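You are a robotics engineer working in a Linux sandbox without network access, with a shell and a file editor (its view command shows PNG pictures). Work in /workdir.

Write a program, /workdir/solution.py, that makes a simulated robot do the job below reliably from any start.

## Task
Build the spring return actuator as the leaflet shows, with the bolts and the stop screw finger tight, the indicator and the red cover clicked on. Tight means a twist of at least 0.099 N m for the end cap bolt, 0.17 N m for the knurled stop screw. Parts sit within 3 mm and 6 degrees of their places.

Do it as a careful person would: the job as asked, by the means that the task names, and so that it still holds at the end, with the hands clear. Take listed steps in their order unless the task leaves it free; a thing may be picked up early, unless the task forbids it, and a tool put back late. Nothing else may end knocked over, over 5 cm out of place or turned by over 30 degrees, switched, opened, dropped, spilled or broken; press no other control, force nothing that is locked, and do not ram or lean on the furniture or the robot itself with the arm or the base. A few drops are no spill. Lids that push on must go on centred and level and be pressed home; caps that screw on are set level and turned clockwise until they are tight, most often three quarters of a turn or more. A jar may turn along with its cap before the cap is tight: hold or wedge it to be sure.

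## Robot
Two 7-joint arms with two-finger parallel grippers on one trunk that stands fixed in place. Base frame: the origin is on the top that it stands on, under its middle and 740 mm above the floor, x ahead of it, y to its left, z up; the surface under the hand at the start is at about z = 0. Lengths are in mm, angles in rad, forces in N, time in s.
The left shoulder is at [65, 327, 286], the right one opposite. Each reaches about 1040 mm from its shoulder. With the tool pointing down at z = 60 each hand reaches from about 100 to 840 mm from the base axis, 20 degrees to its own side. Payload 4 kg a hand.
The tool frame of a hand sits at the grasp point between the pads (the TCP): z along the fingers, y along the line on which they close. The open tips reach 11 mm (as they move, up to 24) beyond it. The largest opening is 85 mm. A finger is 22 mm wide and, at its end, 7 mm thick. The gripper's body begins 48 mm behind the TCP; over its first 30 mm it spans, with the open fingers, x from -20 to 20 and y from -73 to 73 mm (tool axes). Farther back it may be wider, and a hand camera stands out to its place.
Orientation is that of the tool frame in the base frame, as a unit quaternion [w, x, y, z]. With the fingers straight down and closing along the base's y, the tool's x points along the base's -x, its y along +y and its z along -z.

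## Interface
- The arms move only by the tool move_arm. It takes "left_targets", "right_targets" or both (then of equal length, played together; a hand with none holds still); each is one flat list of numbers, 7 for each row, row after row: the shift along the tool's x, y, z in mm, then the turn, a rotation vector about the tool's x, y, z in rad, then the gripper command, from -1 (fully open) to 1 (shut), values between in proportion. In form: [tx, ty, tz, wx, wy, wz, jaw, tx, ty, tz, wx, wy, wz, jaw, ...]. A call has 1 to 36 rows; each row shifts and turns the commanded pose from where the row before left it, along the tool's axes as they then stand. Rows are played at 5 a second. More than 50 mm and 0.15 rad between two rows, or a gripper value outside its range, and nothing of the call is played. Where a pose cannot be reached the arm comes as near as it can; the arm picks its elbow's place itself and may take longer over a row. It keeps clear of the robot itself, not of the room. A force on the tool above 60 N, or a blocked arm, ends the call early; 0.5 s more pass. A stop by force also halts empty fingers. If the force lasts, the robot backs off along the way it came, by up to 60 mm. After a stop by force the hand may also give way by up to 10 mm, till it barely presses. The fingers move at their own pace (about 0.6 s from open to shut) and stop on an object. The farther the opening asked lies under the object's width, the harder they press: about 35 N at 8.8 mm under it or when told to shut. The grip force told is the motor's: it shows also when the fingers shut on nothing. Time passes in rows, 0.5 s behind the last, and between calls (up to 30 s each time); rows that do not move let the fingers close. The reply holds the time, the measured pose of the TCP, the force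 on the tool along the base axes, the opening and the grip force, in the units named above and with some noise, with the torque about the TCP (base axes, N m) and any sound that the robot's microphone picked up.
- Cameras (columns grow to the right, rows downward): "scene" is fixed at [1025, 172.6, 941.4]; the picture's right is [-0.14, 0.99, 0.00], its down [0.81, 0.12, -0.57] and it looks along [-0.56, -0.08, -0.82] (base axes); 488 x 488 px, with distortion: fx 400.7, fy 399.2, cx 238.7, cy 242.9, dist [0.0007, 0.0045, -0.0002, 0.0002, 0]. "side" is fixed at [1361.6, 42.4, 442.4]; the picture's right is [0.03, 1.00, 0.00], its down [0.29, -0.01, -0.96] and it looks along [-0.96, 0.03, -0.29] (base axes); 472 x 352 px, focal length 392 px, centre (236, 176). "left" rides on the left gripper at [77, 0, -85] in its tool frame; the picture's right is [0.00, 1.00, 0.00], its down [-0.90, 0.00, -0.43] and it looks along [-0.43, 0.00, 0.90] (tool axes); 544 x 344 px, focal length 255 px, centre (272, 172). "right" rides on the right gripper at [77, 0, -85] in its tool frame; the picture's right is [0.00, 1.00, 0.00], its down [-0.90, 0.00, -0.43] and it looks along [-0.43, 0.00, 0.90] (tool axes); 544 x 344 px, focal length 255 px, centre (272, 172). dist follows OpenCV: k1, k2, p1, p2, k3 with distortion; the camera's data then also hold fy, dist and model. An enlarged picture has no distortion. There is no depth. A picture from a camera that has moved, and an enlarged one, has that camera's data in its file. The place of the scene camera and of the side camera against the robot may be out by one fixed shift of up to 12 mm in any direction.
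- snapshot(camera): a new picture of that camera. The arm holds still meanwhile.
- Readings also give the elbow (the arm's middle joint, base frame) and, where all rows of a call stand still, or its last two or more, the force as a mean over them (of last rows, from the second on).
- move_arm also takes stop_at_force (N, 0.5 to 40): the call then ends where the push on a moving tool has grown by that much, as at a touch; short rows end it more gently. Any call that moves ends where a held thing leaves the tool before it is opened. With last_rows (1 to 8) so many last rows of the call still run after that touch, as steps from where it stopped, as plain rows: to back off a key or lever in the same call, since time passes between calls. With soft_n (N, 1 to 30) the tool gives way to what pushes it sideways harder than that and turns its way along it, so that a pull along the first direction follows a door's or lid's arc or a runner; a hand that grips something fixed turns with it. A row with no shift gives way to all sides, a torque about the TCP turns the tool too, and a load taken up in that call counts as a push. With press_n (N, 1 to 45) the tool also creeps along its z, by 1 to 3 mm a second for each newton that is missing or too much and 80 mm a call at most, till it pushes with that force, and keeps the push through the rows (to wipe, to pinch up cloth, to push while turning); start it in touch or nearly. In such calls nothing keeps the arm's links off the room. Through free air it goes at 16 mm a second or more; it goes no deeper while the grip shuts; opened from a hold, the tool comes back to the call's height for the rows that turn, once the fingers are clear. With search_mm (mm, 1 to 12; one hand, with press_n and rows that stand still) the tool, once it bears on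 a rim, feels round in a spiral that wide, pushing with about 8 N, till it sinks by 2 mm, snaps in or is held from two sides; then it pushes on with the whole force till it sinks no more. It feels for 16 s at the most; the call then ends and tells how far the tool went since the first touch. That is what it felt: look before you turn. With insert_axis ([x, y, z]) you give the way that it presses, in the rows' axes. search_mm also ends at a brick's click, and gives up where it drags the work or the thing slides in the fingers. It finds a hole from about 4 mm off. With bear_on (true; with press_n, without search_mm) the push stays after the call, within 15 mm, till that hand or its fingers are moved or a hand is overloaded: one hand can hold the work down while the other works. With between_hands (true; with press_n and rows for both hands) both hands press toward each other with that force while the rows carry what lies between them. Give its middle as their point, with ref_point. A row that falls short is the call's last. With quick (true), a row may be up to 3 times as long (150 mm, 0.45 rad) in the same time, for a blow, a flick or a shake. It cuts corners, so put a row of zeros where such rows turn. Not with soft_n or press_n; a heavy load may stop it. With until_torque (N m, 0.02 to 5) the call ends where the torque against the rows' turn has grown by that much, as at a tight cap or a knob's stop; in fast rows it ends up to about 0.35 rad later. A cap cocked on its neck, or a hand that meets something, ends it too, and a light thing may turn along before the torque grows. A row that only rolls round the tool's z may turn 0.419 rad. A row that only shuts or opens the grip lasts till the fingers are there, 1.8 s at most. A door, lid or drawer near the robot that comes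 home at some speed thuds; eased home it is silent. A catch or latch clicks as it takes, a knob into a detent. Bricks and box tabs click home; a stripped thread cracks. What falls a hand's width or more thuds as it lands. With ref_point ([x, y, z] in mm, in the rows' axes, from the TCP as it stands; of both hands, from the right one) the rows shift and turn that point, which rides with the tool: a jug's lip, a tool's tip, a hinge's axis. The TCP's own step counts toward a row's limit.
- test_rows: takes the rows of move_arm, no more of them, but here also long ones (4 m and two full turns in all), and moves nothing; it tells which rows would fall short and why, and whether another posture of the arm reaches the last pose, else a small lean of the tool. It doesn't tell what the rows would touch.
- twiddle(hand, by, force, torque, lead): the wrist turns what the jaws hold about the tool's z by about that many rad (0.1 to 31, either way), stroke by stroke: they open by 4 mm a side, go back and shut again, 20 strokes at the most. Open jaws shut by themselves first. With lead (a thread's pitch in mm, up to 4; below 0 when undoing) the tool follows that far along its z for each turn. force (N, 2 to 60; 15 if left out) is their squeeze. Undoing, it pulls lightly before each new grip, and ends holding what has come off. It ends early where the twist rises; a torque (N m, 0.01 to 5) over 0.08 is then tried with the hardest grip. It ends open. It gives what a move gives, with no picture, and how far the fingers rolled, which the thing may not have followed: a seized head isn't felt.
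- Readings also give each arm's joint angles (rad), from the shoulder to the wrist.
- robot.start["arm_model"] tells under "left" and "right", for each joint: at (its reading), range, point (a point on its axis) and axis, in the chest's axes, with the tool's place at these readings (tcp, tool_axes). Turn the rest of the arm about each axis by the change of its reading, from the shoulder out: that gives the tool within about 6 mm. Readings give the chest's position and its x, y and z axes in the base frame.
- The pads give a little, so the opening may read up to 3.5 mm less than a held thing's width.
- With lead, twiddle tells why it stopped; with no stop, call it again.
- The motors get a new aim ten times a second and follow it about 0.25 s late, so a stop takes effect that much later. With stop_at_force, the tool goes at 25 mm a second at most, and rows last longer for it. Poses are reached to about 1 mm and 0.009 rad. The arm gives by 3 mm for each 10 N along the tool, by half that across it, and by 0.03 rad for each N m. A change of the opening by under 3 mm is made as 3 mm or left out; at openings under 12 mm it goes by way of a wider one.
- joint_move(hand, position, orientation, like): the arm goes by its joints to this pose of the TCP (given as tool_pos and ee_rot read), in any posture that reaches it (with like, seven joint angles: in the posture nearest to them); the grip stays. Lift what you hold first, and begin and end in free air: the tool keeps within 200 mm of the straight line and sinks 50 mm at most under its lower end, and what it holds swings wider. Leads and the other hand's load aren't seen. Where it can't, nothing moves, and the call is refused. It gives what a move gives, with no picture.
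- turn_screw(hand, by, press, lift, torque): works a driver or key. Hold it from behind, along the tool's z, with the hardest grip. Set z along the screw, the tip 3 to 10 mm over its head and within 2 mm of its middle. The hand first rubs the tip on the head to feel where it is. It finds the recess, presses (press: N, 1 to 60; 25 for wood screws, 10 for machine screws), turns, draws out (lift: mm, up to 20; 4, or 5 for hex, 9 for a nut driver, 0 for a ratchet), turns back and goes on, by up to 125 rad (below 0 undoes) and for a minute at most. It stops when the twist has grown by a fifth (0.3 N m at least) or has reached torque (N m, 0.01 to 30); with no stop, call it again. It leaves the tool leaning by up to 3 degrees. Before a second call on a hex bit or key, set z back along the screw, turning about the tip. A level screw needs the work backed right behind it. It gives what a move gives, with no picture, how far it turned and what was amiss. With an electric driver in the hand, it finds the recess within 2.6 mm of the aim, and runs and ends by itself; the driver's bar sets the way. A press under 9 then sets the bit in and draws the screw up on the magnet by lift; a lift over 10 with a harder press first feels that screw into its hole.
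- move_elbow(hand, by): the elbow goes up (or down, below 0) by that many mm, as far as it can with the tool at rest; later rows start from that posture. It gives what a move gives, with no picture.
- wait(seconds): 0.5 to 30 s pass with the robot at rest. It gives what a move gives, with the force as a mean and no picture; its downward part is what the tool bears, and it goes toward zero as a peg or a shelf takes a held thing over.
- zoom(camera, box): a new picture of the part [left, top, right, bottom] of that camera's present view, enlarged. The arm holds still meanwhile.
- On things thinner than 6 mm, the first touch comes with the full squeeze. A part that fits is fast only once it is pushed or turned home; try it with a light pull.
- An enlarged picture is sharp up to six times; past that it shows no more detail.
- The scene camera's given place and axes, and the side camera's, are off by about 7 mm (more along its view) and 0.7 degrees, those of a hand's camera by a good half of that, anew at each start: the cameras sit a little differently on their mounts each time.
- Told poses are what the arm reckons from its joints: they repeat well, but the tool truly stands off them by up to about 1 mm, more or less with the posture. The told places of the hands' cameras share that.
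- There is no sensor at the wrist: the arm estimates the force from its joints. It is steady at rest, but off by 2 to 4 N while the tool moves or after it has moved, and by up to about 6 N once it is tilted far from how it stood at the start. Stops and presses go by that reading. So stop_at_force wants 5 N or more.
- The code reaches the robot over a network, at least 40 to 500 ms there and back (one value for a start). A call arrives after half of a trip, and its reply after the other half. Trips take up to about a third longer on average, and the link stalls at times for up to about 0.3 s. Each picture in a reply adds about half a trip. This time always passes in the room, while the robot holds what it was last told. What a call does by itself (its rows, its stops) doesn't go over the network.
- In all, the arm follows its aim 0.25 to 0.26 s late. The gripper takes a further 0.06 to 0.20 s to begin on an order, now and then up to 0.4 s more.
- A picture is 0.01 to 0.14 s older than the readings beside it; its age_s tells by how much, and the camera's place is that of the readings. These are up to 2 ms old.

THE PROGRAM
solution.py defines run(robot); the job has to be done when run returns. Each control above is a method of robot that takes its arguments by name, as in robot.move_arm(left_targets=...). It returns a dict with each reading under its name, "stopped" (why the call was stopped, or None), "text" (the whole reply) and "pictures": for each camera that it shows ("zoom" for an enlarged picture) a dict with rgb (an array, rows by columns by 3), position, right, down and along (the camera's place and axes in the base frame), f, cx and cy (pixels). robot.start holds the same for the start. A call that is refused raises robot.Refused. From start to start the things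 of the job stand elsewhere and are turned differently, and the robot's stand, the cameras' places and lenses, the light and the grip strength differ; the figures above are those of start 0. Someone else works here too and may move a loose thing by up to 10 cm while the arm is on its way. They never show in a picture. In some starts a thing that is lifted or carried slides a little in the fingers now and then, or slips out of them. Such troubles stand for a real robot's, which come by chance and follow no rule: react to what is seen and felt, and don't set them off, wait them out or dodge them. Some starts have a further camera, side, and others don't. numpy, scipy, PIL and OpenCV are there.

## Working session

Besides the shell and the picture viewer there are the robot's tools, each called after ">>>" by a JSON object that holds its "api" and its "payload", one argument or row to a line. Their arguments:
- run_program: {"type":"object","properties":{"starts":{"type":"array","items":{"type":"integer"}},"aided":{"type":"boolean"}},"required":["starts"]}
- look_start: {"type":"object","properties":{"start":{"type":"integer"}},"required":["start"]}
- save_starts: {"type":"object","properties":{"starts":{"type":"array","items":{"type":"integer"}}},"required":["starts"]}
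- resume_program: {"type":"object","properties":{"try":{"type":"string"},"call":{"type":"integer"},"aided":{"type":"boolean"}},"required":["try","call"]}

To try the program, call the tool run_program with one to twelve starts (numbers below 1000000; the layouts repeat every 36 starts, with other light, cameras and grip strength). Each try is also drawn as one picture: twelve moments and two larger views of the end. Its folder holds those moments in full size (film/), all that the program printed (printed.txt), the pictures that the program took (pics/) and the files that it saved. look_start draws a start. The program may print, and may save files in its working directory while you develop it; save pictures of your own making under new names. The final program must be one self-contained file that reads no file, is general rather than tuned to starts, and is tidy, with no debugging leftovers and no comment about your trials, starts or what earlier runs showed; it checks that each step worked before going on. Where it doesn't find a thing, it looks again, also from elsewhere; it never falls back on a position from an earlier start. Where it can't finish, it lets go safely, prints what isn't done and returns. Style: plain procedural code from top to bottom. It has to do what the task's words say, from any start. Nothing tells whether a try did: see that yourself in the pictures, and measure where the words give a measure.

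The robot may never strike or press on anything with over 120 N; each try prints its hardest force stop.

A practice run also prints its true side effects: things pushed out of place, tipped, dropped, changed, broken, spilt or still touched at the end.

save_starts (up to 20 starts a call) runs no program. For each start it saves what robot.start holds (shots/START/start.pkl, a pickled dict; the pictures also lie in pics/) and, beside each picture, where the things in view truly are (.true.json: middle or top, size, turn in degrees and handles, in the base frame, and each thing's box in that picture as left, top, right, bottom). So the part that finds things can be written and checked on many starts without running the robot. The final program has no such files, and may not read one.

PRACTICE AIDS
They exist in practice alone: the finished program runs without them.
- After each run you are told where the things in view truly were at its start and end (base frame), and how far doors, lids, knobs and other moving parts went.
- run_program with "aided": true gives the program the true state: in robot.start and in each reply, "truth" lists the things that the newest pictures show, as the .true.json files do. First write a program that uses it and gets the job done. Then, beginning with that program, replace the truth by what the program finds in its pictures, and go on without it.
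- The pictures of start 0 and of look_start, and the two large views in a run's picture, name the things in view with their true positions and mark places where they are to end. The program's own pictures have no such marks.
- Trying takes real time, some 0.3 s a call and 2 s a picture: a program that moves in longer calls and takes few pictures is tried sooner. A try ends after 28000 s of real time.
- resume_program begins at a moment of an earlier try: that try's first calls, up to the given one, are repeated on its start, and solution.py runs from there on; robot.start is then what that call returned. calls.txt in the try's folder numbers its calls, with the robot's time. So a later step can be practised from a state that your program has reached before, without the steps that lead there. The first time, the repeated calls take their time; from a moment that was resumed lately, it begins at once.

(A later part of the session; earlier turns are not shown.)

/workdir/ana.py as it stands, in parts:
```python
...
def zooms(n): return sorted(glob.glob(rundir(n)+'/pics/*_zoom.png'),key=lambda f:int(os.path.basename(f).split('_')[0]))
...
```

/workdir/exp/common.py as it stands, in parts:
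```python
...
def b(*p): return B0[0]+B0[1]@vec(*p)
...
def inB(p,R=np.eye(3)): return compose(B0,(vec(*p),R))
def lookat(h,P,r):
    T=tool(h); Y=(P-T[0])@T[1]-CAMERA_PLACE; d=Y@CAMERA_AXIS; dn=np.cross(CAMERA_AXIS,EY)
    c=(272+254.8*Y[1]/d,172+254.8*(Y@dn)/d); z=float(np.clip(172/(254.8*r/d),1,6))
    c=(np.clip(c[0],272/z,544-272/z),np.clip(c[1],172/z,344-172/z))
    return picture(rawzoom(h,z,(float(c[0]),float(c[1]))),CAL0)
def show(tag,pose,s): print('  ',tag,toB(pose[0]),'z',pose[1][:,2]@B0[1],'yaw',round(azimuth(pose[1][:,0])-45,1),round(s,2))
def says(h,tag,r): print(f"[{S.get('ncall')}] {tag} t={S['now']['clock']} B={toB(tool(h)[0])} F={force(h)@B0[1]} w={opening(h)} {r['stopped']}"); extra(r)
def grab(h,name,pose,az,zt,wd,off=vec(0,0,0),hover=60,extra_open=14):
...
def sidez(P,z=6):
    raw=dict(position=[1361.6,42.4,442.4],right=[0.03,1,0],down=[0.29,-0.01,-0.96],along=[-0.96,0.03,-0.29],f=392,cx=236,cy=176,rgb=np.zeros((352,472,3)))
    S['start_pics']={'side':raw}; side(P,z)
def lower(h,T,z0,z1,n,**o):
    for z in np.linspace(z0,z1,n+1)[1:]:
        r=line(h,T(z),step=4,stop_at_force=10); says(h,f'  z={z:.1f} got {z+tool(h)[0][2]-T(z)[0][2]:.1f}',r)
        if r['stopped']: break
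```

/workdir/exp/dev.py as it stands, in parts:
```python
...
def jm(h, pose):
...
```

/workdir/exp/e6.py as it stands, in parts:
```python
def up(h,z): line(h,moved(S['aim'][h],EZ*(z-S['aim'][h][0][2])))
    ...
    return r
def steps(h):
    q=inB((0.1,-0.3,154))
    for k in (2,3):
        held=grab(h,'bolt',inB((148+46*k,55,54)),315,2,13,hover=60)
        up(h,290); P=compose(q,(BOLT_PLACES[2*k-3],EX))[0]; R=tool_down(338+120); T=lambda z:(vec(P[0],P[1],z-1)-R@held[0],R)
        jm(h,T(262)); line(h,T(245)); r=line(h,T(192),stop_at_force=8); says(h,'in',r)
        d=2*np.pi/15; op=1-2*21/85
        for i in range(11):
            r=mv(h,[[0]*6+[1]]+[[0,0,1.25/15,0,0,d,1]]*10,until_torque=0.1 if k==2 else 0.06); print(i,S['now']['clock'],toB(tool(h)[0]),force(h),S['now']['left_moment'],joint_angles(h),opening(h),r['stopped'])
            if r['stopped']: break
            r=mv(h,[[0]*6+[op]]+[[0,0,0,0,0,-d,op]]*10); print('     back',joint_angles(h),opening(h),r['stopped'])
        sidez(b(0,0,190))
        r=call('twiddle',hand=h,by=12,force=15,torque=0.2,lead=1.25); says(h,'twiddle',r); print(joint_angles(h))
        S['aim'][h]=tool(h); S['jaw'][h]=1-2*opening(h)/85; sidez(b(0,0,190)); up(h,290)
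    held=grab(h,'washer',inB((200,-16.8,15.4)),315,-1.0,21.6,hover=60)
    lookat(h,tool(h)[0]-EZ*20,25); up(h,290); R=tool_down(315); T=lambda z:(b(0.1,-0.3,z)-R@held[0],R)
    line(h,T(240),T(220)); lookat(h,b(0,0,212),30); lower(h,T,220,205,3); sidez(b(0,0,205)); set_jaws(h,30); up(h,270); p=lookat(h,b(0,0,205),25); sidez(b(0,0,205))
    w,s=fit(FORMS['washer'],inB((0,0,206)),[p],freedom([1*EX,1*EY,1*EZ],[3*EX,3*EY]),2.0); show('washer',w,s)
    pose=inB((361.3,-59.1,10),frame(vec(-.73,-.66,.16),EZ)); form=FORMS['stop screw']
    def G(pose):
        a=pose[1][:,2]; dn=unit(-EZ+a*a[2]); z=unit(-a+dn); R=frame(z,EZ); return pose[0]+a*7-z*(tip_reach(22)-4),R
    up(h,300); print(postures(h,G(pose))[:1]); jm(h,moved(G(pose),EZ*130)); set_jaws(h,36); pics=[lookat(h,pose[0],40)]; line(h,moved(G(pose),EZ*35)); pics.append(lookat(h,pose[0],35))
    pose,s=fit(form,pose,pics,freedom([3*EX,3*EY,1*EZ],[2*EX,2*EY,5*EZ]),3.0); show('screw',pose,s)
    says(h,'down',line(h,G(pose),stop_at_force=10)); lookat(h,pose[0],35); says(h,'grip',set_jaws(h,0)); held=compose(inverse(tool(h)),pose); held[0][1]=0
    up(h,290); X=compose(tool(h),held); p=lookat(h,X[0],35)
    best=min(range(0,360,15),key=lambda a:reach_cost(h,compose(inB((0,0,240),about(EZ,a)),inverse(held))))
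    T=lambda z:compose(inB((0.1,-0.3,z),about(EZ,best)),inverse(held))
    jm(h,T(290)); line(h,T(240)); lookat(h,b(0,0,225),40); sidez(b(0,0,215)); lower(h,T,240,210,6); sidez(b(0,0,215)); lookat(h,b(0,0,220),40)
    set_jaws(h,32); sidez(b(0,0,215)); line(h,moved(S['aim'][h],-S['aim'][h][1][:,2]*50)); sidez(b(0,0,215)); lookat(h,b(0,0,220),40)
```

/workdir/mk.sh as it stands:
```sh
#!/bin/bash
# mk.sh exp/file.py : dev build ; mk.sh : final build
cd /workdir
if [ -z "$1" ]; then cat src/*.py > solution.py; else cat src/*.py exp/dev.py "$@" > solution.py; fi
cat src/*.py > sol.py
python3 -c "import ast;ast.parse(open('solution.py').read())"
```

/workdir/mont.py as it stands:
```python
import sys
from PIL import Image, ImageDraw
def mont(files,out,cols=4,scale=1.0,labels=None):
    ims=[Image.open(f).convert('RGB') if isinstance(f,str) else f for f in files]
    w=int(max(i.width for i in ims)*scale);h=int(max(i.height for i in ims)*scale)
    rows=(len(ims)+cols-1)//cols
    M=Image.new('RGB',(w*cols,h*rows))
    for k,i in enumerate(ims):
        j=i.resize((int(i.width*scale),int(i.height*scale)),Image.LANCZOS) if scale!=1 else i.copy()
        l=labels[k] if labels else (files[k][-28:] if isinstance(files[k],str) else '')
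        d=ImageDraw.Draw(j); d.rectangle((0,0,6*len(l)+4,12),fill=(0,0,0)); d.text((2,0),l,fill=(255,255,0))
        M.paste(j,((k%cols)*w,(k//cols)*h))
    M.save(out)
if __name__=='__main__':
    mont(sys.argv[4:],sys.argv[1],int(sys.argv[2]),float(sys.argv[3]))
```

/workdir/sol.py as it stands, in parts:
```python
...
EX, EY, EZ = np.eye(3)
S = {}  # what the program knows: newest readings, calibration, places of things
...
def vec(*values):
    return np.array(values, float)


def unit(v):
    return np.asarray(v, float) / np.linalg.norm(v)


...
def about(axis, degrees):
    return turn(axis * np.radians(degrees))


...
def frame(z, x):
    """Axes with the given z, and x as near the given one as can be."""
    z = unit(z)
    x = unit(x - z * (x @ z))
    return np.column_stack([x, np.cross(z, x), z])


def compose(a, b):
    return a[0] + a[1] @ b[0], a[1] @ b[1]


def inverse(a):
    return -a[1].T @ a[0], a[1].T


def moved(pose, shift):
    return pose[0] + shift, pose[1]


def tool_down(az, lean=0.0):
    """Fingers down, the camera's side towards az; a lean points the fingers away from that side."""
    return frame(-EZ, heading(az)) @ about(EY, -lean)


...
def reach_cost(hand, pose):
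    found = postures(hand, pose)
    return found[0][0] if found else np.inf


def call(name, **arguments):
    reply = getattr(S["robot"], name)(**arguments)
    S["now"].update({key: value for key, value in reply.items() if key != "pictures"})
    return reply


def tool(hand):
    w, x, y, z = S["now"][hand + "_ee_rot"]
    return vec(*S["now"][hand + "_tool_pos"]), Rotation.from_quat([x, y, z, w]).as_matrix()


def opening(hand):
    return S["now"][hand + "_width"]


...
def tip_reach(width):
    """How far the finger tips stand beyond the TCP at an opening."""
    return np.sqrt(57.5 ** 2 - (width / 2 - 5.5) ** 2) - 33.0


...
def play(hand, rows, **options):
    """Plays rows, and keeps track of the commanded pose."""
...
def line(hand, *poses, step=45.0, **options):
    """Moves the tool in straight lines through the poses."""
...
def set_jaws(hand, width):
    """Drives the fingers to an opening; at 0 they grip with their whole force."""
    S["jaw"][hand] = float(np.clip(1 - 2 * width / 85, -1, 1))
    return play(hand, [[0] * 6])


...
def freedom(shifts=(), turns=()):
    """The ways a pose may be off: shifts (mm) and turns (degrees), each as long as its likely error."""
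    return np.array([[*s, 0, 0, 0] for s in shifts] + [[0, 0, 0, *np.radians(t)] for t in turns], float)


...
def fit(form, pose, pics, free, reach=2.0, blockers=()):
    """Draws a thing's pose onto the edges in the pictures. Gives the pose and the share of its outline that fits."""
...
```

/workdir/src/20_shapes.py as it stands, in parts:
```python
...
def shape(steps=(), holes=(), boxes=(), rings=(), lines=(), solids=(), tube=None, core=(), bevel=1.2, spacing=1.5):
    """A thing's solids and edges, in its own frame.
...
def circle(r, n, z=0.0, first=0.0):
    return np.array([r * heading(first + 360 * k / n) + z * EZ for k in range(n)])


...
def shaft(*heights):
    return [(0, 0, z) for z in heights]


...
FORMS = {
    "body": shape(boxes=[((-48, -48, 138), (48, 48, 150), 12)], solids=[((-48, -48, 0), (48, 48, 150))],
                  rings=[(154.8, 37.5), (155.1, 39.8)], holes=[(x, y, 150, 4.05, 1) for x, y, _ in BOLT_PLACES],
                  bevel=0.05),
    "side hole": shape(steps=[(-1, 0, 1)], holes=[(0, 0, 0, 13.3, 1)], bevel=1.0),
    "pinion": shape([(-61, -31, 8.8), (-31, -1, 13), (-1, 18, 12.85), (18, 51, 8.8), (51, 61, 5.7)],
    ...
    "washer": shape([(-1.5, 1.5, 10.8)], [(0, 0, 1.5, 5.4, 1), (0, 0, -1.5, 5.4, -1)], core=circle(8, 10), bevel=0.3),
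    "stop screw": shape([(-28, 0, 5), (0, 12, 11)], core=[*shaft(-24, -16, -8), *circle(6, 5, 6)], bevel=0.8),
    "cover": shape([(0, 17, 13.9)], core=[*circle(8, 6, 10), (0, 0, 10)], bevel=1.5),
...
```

View /workdir/v/a.png

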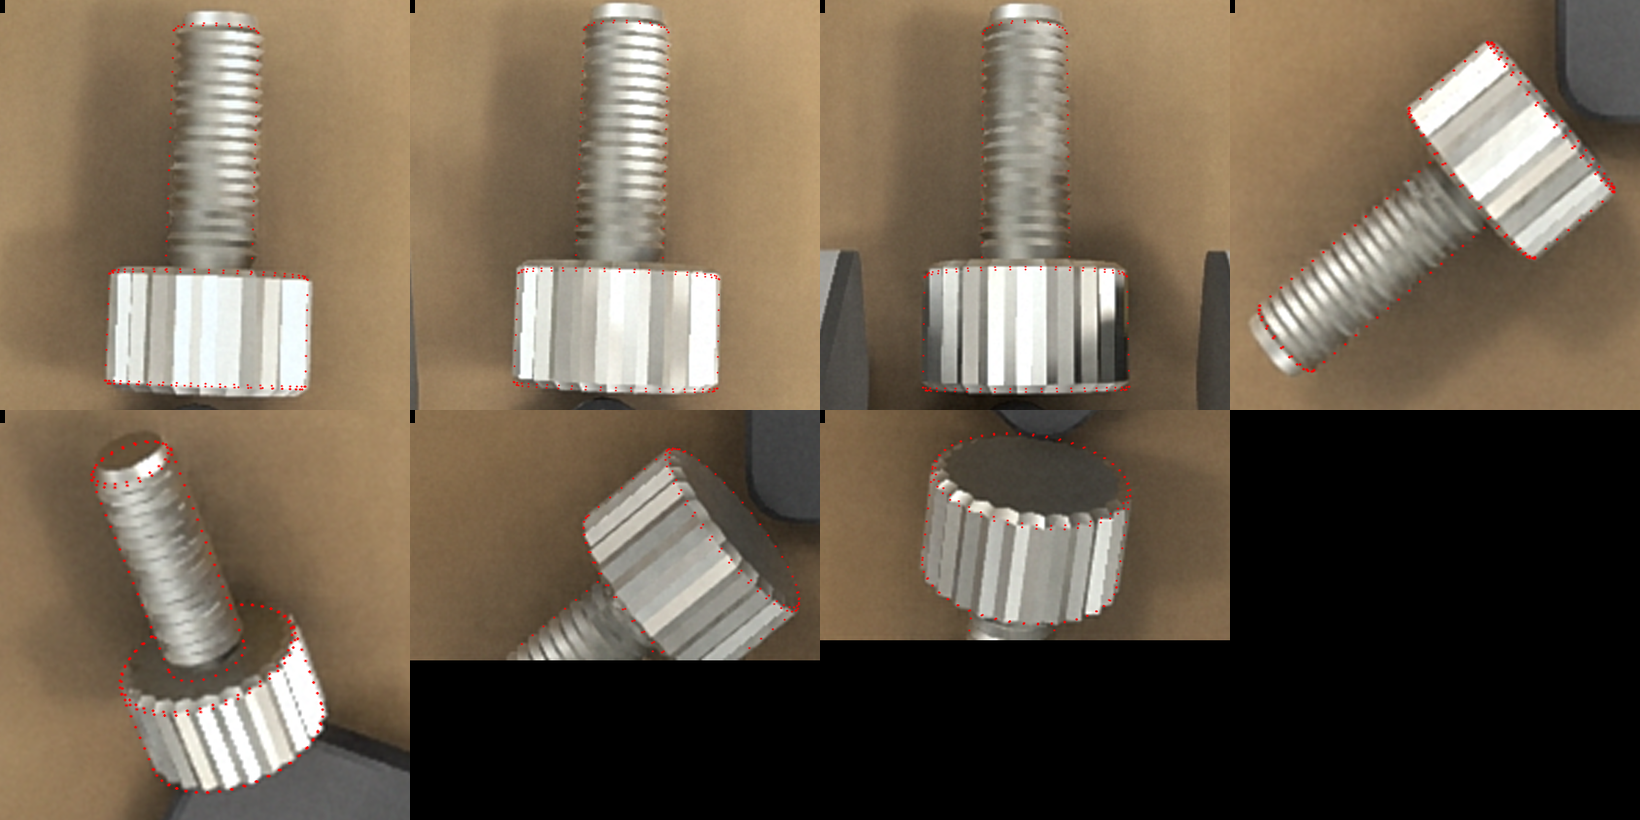

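```bash
cd /workdir
python3 - <<'E'
s=open('src/20_shapes.py').read()
s=s.replace('shape([(-28, 0, 5), (0, 12, 11)], core=[*shaft(-24, -16, -8), *circle(6, 5, 6)], bevel=0.8)','shape([(-29, 0, 4.7), (0, 12.6, 10.8)], core=[*shaft(-24, -16, -8), *circle(6, 5, 6)], bevel=0.8)')
open('src/20_shapes.py','w').write(s)
s=open('exp/e6.py').read()
open('exp/common.py','a').write(s[:s.index('def steps')])
E
cat > exp/e7.py <<'E'
def steps(h):
    pose=inB((362.3,-58.3,10.8),frame(vec(-.76,-.65,.0),EZ)); form=FORMS['stop screw']
    def G(pose):
        a=pose[1][:,2]; dn=unit(-EZ+a*a[2]); z=unit(-a*0.84+dn); R=frame(z,EZ); return pose[0]+a*7.5-z*(tip_reach(22)-3.5),R
    up(h,300); jm(h,moved(G(pose),EZ*130)); set_jaws(h,36); line(h,moved(G(pose),EZ*25))
    says(h,'down',line(h,G(pose),stop_at_force=10)); lookat(h,pose[0],35); says(h,'grip',set_jaws(h,0)); held=compose(inverse(tool(h)),pose); held[0][1]=0
    up(h,290); X=compose(tool(h),held); p=lookat(h,X[0],35); R=tool(h)[1]
    show('held',X,0); show('fit',*fit(form,X,[p],freedom([2*R[:,0],2*R[:,2]],[5*R[:,1]]),2.0))
    best=min(range(0,360,15),key=lambda a:reach_cost(h,compose(inB((0,0,240),about(EZ,a)),inverse(held))))
    T=lambda z:compose(inB((0.1,-0.3,z),about(EZ,best)),inverse(held))
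    jm(h,T(290)); line(h,T(241)); lookat(h,b(0,0,225),40); sidez(b(0,0,215)); lower(h,T,241,210,6); sidez(b(0,0,215))
    R=T(0)[1]; r=play(h,[[0]*6]*4,press_n=8,search_mm=4,insert_axis=(R.T@-EZ).tolist()); says(h,'search',r); X=compose(tool(h),held); show('now',X,0); sidez(b(0,0,215)); lookat(h,b(0,0,220),40)
    if X[0][2]>232: return
    set_jaws(h,32); sidez(b(0,0,215)); line(h,moved(S['aim'][h],-S['aim'][h][1][:,2]*40+EZ*20)); sidez(b(0,0,215)); p=lookat(h,b(0,0,220),40)
    X,s=fit(form,X,[p],freedom([1*EX,1*EY,2*EZ],[5*EX,5*EY]),2.0); show('standing',X,s)
    up(h,330); R=tool_down(338); T=lambda z:(b(0.1,-0.3,z+3+tip_reach(22)),R); z=X[0][2]+1
    jm(h,T(z+70)); line(h,T(z+25)); lookat(h,b(0,0,z),30); line(h,T(z),stop_at_force=10); says(h,'grip',set_jaws(h,0))
    says(h,'seat',line(h,T(z-4),stop_at_force=6))
    for i in range(6):
        r=call('twiddle',hand=h,by=31,force=15,torque=0.3,lead=1.5); says(h,'twiddle',r); sidez(b(0,0,215))
        if r['stopped']: break
    S['aim'][h]=tool(h); S['jaw'][h]=1-2*opening(h)/85; up(h,300); lookat(h,b(0,0,215),30); sidez(b(0,0,215))
    held=grab(h,'cover',inB((194.7,-244.3,0)),315,7,27.8,hover=60)
    up(h,300); R=tool_down(315); T=lambda z:(b(0.1,-0.3,z)-R@held[0],R)
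    line(h,T(260),T(228)); lookat(h,b(0,0,225),30); sidez(b(0,0,215)); lower(h,T,228,202,5); sidez(b(0,0,215))
    says(h,'press',play(h,[[0]*6]*4,press_n=40,search_mm=2)); sidez(b(0,0,215)); lookat(h,b(0,0,215),30); set_jaws(h,40); up(h,290); p=lookat(h,b(0,0,215),30); sidez(b(0,0,215))
    show('cover',*fit(FORMS['cover'],inB((0,0,206)),[p],freedom([.3*EX,.3*EY,3*EZ]),3.0))
E
./mk.sh exp/common.py exp/e7.py
```

```text
(no output)
```

>>> {"api": "resume_program", "payload": {
  "try": "011_start0",
  "call": 369
}}

```text
start 0: the program ran to its end; ended at 1297 s after 70 calls; force stops 0; side effects: none; picture: runs/012_start0/film.png
truly, at the start (base frame, mm): actuator pinion middle [573.0, 219.0, 19.0], turned 45.0 degrees; pinion bush middle [610.0, 264.0, 23.0], turned 45.0 degrees; thrust collar middle [651.0, 297.0, 21.0], turned 45.0 degrees; actuator piston middle [334.0, 34.0, 51.0], turned 74.0 degrees; return spring middle [358.0, -152.0, 19.0], turned 172.0 degrees; return spring middle [182.0, 138.0, 19.0], turned 29.0 degrees; return spring middle [211.0, 93.0, 19.0], turned 28.0 degrees; return spring middle [381.0, -96.0, 19.0], turned 130.0 degrees; return spring middle [442.0, 43.0, 19.0], turned 138.0 degrees; return spring middle [274.0, -160.0, 19.0], turned -136.0 degrees; end cap seal middle [138.0, 4.0, 17.0], turned 45.0 degrees; actuator end cap middle [497.0, 115.0, 26.0], turned -38.0 degrees; sealing washer middle [518.0, 331.0, 16.0], turned 45.0 degrees; indicator cap middle [689.0, 335.0, 25.0], turned 45.0 degrees; end cap bolt middle [430.0, 345.0, 34.0], turned 45.0 degrees; end cap bolt middle [462.0, 378.0, 34.0], turned 45.0 degrees
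truly, at the end (base frame, mm): pinion bush middle [397.0, 168.0, 100.0], turned 45.0 degrees; thrust collar middle [408.0, 157.0, 99.0], turned 45.0 degrees; end cap seal middle [365.0, 202.0, 152.0], turned 75.0 degrees; actuator end cap middle [364.0, 201.0, 180.0], turned -45.0 degrees; sealing washer middle [365.0, 201.0, 205.0], turned 44.0 degrees; indicator cap middle [416.0, 149.0, 100.0], turned 45.0 degrees; end cap bolt middle [364.0, 252.0, 170.0], turned -76.0 degrees; end cap bolt middle [364.0, 151.0, 170.0], turned 60.0 degrees; end cap bolt middle [313.0, 202.0, 174.0], turned -19.0 degrees; end cap bolt middle [415.0, 202.0, 175.0], turned -142.0 degrees; knurled stop screw middle [364.0, 201.0, 199.0], turned -112.0 degrees; stop screw cover middle [364.0, 201.0, 217.0], turned 68.0 degrees; spring return actuator leaflet middle [303.0, 515.0, 133.0], turned 38.0 degrees
 F=[-17.11   2.83   8.1 ] w=21.1 None
    >> the left tool went since the first touch: [-0.7, 0.3, -1.0]
   now [ -0.37   0.73 215.78] z [ 0.   -0.01  1.  ] yaw -153.4 0
   standing [ -0.44   0.1  216.14] z [ 0.   -0.01  1.  ] yaw -153.4 0.39
[34] grip t=1016.6 B=[ -0.3   -0.76 243.9 ] F=[-0.21 -0.64 -1.3 ] w=21.1 None
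[35] seat t=1017.7 B=[ -0.3   -0.76 243.9 ] F=[ 0.14 -0.71 -1.4 ] w=21.1 stopped in row 1 (left hand): the force on the tool changed by as much as was asked; the commanded pose now lies on the row's line, as far along as the tool got
    >> stopped in row 1 (left hand): the force on the tool changed by as much as was asked; the commanded pose now lies on the row's line, as far along as the tool got
[36] twiddle t=1078.4 B=[ -0.79   0.58 240.4 ] F=[ 0.57 -0.71 -1.2 ] w=31.9 None
    >> fingers rolled: 15.359 | strokes: 6
[38] twiddle t=1148.9 B=[ -0.93  -0.13 235.6 ] F=[-1.41 -0.14 -1.6 ] w=31.9 None
    >> fingers rolled: 15.708 | strokes: 6
[40] twiddle t=1211.9 B=[ -0.51  -0.13 233.7 ] F=[-1.41 -1.27 -1.3 ] w=31.9 None
    >> fingers rolled: 8.465 | strokes: 7
[42] twiddle t=1266.3 B=[ -0.58  -0.06 233.1 ] F=[-0.57  0.28 -1.9 ] w=31.9 the twist at the wrist rose to the torque asked for
    >> fingers rolled: 7.732 | strokes: 5 | stopped: the twist at the wrist rose to the torque asked for
   cover [ 194.95 -244.86   -0.52] z [0. 0. 1.] yaw 0.0 0.72
[52] down t=1276.0 B=[ 195.15 -244.72   30.6 ] F=[-1.48  0.49 -0.4 ] w=42.0 None
[53] grip t=1277.3 B=[ 195.15 -244.86   30.9 ] F=[-1.56  0.28 -0.2 ] w=27.6 None
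[58]   z=222.8 got 222.6 t=1285.0 B=[  0.62  -0.55 254.  ] F=[-0.49  0.21 -1.3 ] w=27.6 None
[59]   z=217.6 got 219.9 t=1286.1 B=[  0.76  -1.4  251.3 ] F=[-1.2   0.78  4.2 ] w=27.6 None
[60]   z=212.4 got 218.9 t=1287.2 B=[  0.98  -2.32 250.3 ] F=[-2.47  1.91 12.7 ] w=27.6 None
[61]   z=207.2 got 217.1 t=1288.2 B=[  1.54  -2.88 248.5 ] F=[-1.13  1.98 19.5 ] w=28.1 None
[62]   z=202.0 got 214.9 t=1289.3 B=[  1.61  -3.52 246.3 ] F=[-0.92  1.77 24.8 ] w=28.3 None
[64] press t=1293.2 B=[ -1.07  -1.12 229.9 ] F=[ 0.28 -0.71 -1.2 ] w=27.1 stopped in row 4 (left hand): it sank and bears again, or is held from two sides; the commanded pose is now the measured one
    >> the left tool went since the first touch: [-3.5, -0.1, -16.4] | heard: snap | stopped in row 4 (left hand): it sank and bears again, or is held from two sides; the commanded pose is now the measured one
   cover [ -0.25  -0.15 207.22] z [0. 0. 1.] yaw 0.0 0.87
530.3009171485901
```

```bash
cd /workdir
head -16 runs/012_start0/printed.txt | cut -c1-200 | grep -v '>> stopped'; python3 -c "
from ana import *
Z=zooms(12); print(len(Z)); mont([Z[i] for i in (2,3,4,5,6,8,10,11,13,14,17,18,21,22,23,24,25,26,27,-1)],'v/a.png',5,0.6)"; ls runs/012_start0/pics/*true* | tail -1
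```

```text
[5] down t=964.0 B=[346.82 -71.55  27.1 ] F=[-1.06 -0.21  1.3 ] w=35.5 None
[7] grip t=965.6 B=[346.96 -71.69  26.6 ] F=[-0.07 -0.64  1.2 ] w=21.1 None
   held [362.35 -59.37 274.  ] z [-0.76 -0.65  0.  ] yaw -47.3 0
   fit [363.04 -58.78 272.92] z [-0.76 -0.65 -0.  ] yaw -104.0 0.4
[14]   z=235.8 got 235.7 t=981.1 B=[-13.31  -8.54 256.1 ] F=[-1.06 -0.92 -0.2 ] w=21.1 None
[15]   z=230.7 got 231.4 t=982.2 B=[-13.66  -8.05 251.8 ] F=[-1.98 -0.57  2.1 ] w=21.1 None
[16]   z=225.5 got 226.2 t=983.3 B=[-13.66  -8.05 246.6 ] F=[-1.7   0.71  3.  ] w=21.1 None
[17]   z=220.3 got 219.9 t=984.5 B=[-13.73  -7.83 240.3 ] F=[-2.4  -0.14 -0.2 ] w=21.1 None
[18]   z=215.2 got 216.7 t=985.5 B=[-13.8   -7.48 237.1 ] F=[-5.09  2.69  6.5 ] w=21.1 None
[19]   z=210.0 got 216.5 t=986.9 B=[-13.8   -7.48 236.9 ] F=[-3.68 -0.28  1.4 ] w=21.1 stopped in row 2 (left hand): the force on the tool changed by as much as was asked; the commanded pose now lies 
[21] search t=1004.4 B=[-14.44  -6.56 236.1 ] F=[-17.11   2.83   8.1 ] w=21.1 None
    >> the left tool went since the first touch: [-0.7, 0.3, -1.0]
   now [ -0.37   0.73 215.78] z [ 0.   -0.01  1.  ] yaw -153.4 0
   standing [ -0.44   0.1  216.14] z [ 0.   -0.01  1.  ] yaw -153.4 0.39
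[34] grip t=1016.6 B=[ -0.3   -0.76 243.9 ] F=[-0.21 -0.64 -1.3 ] w=21.1 None
27Traceback (most recent call last):
  File "<string>", line 3, in <module>
    Z=zooms(12); print(len(Z)); mont([Z[i] for i in (2,3,4,5,6,8,10,11,13,14,17,18,21,22,23,24,25,26,27,-1)],'v/a.png',5,0.6)
                                      ~^^^
IndexError: list index out of range
ls: cannot access 'runs/012_start0/pics/*true*': No such file or directory
```

View /workdir/v/a.png

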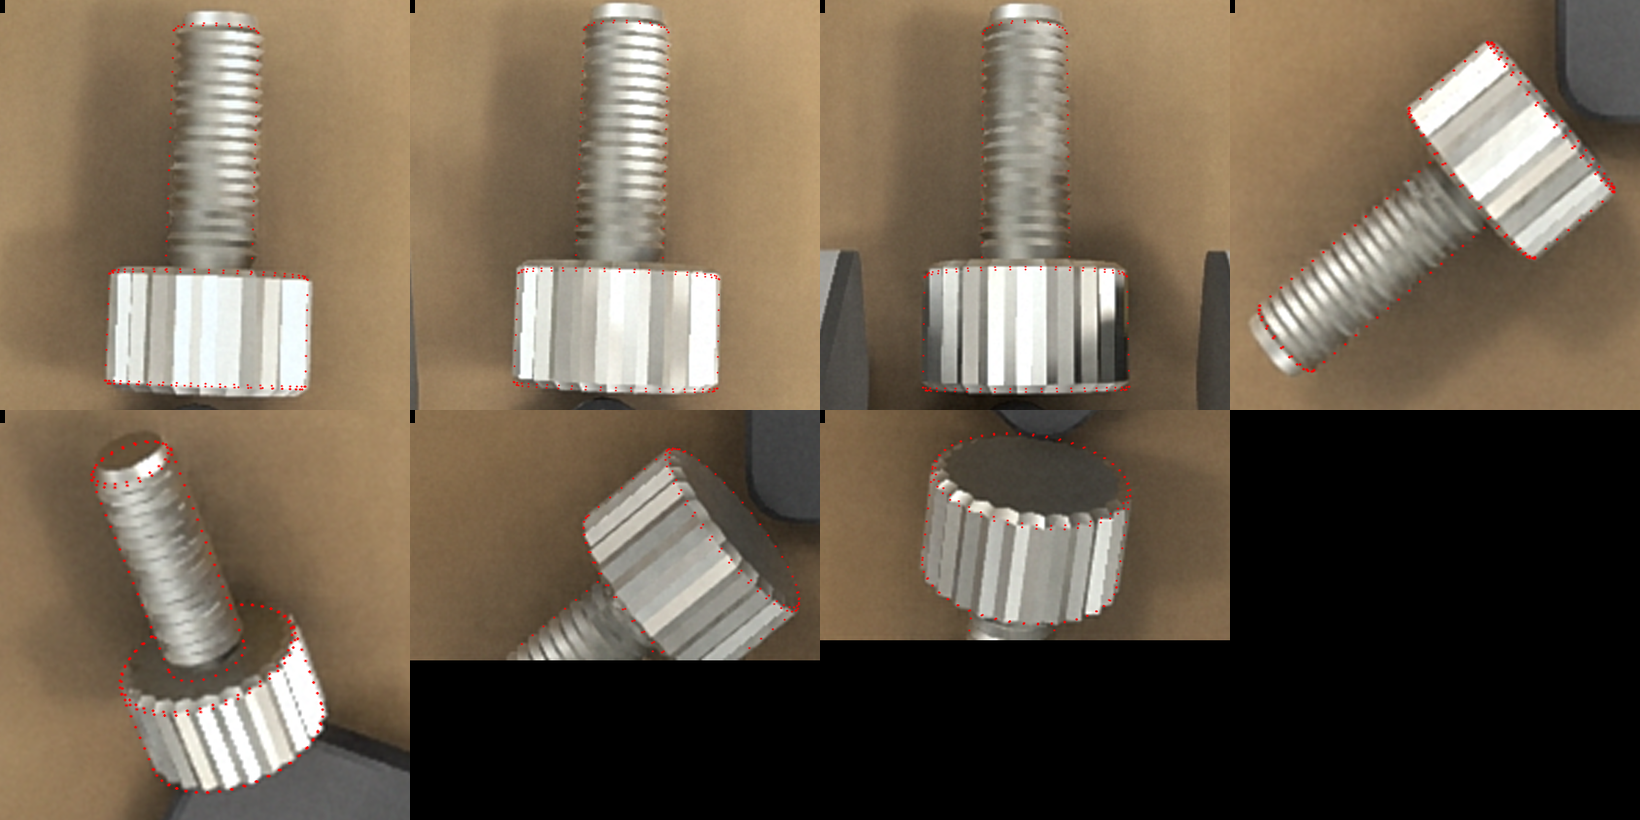

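```bash
cd /workdir; python3 -c "
from ana import *
Z=zooms(12); mont(Z[-15:],'v/a.png',5,0.6)"
```

```text
(no output)
```

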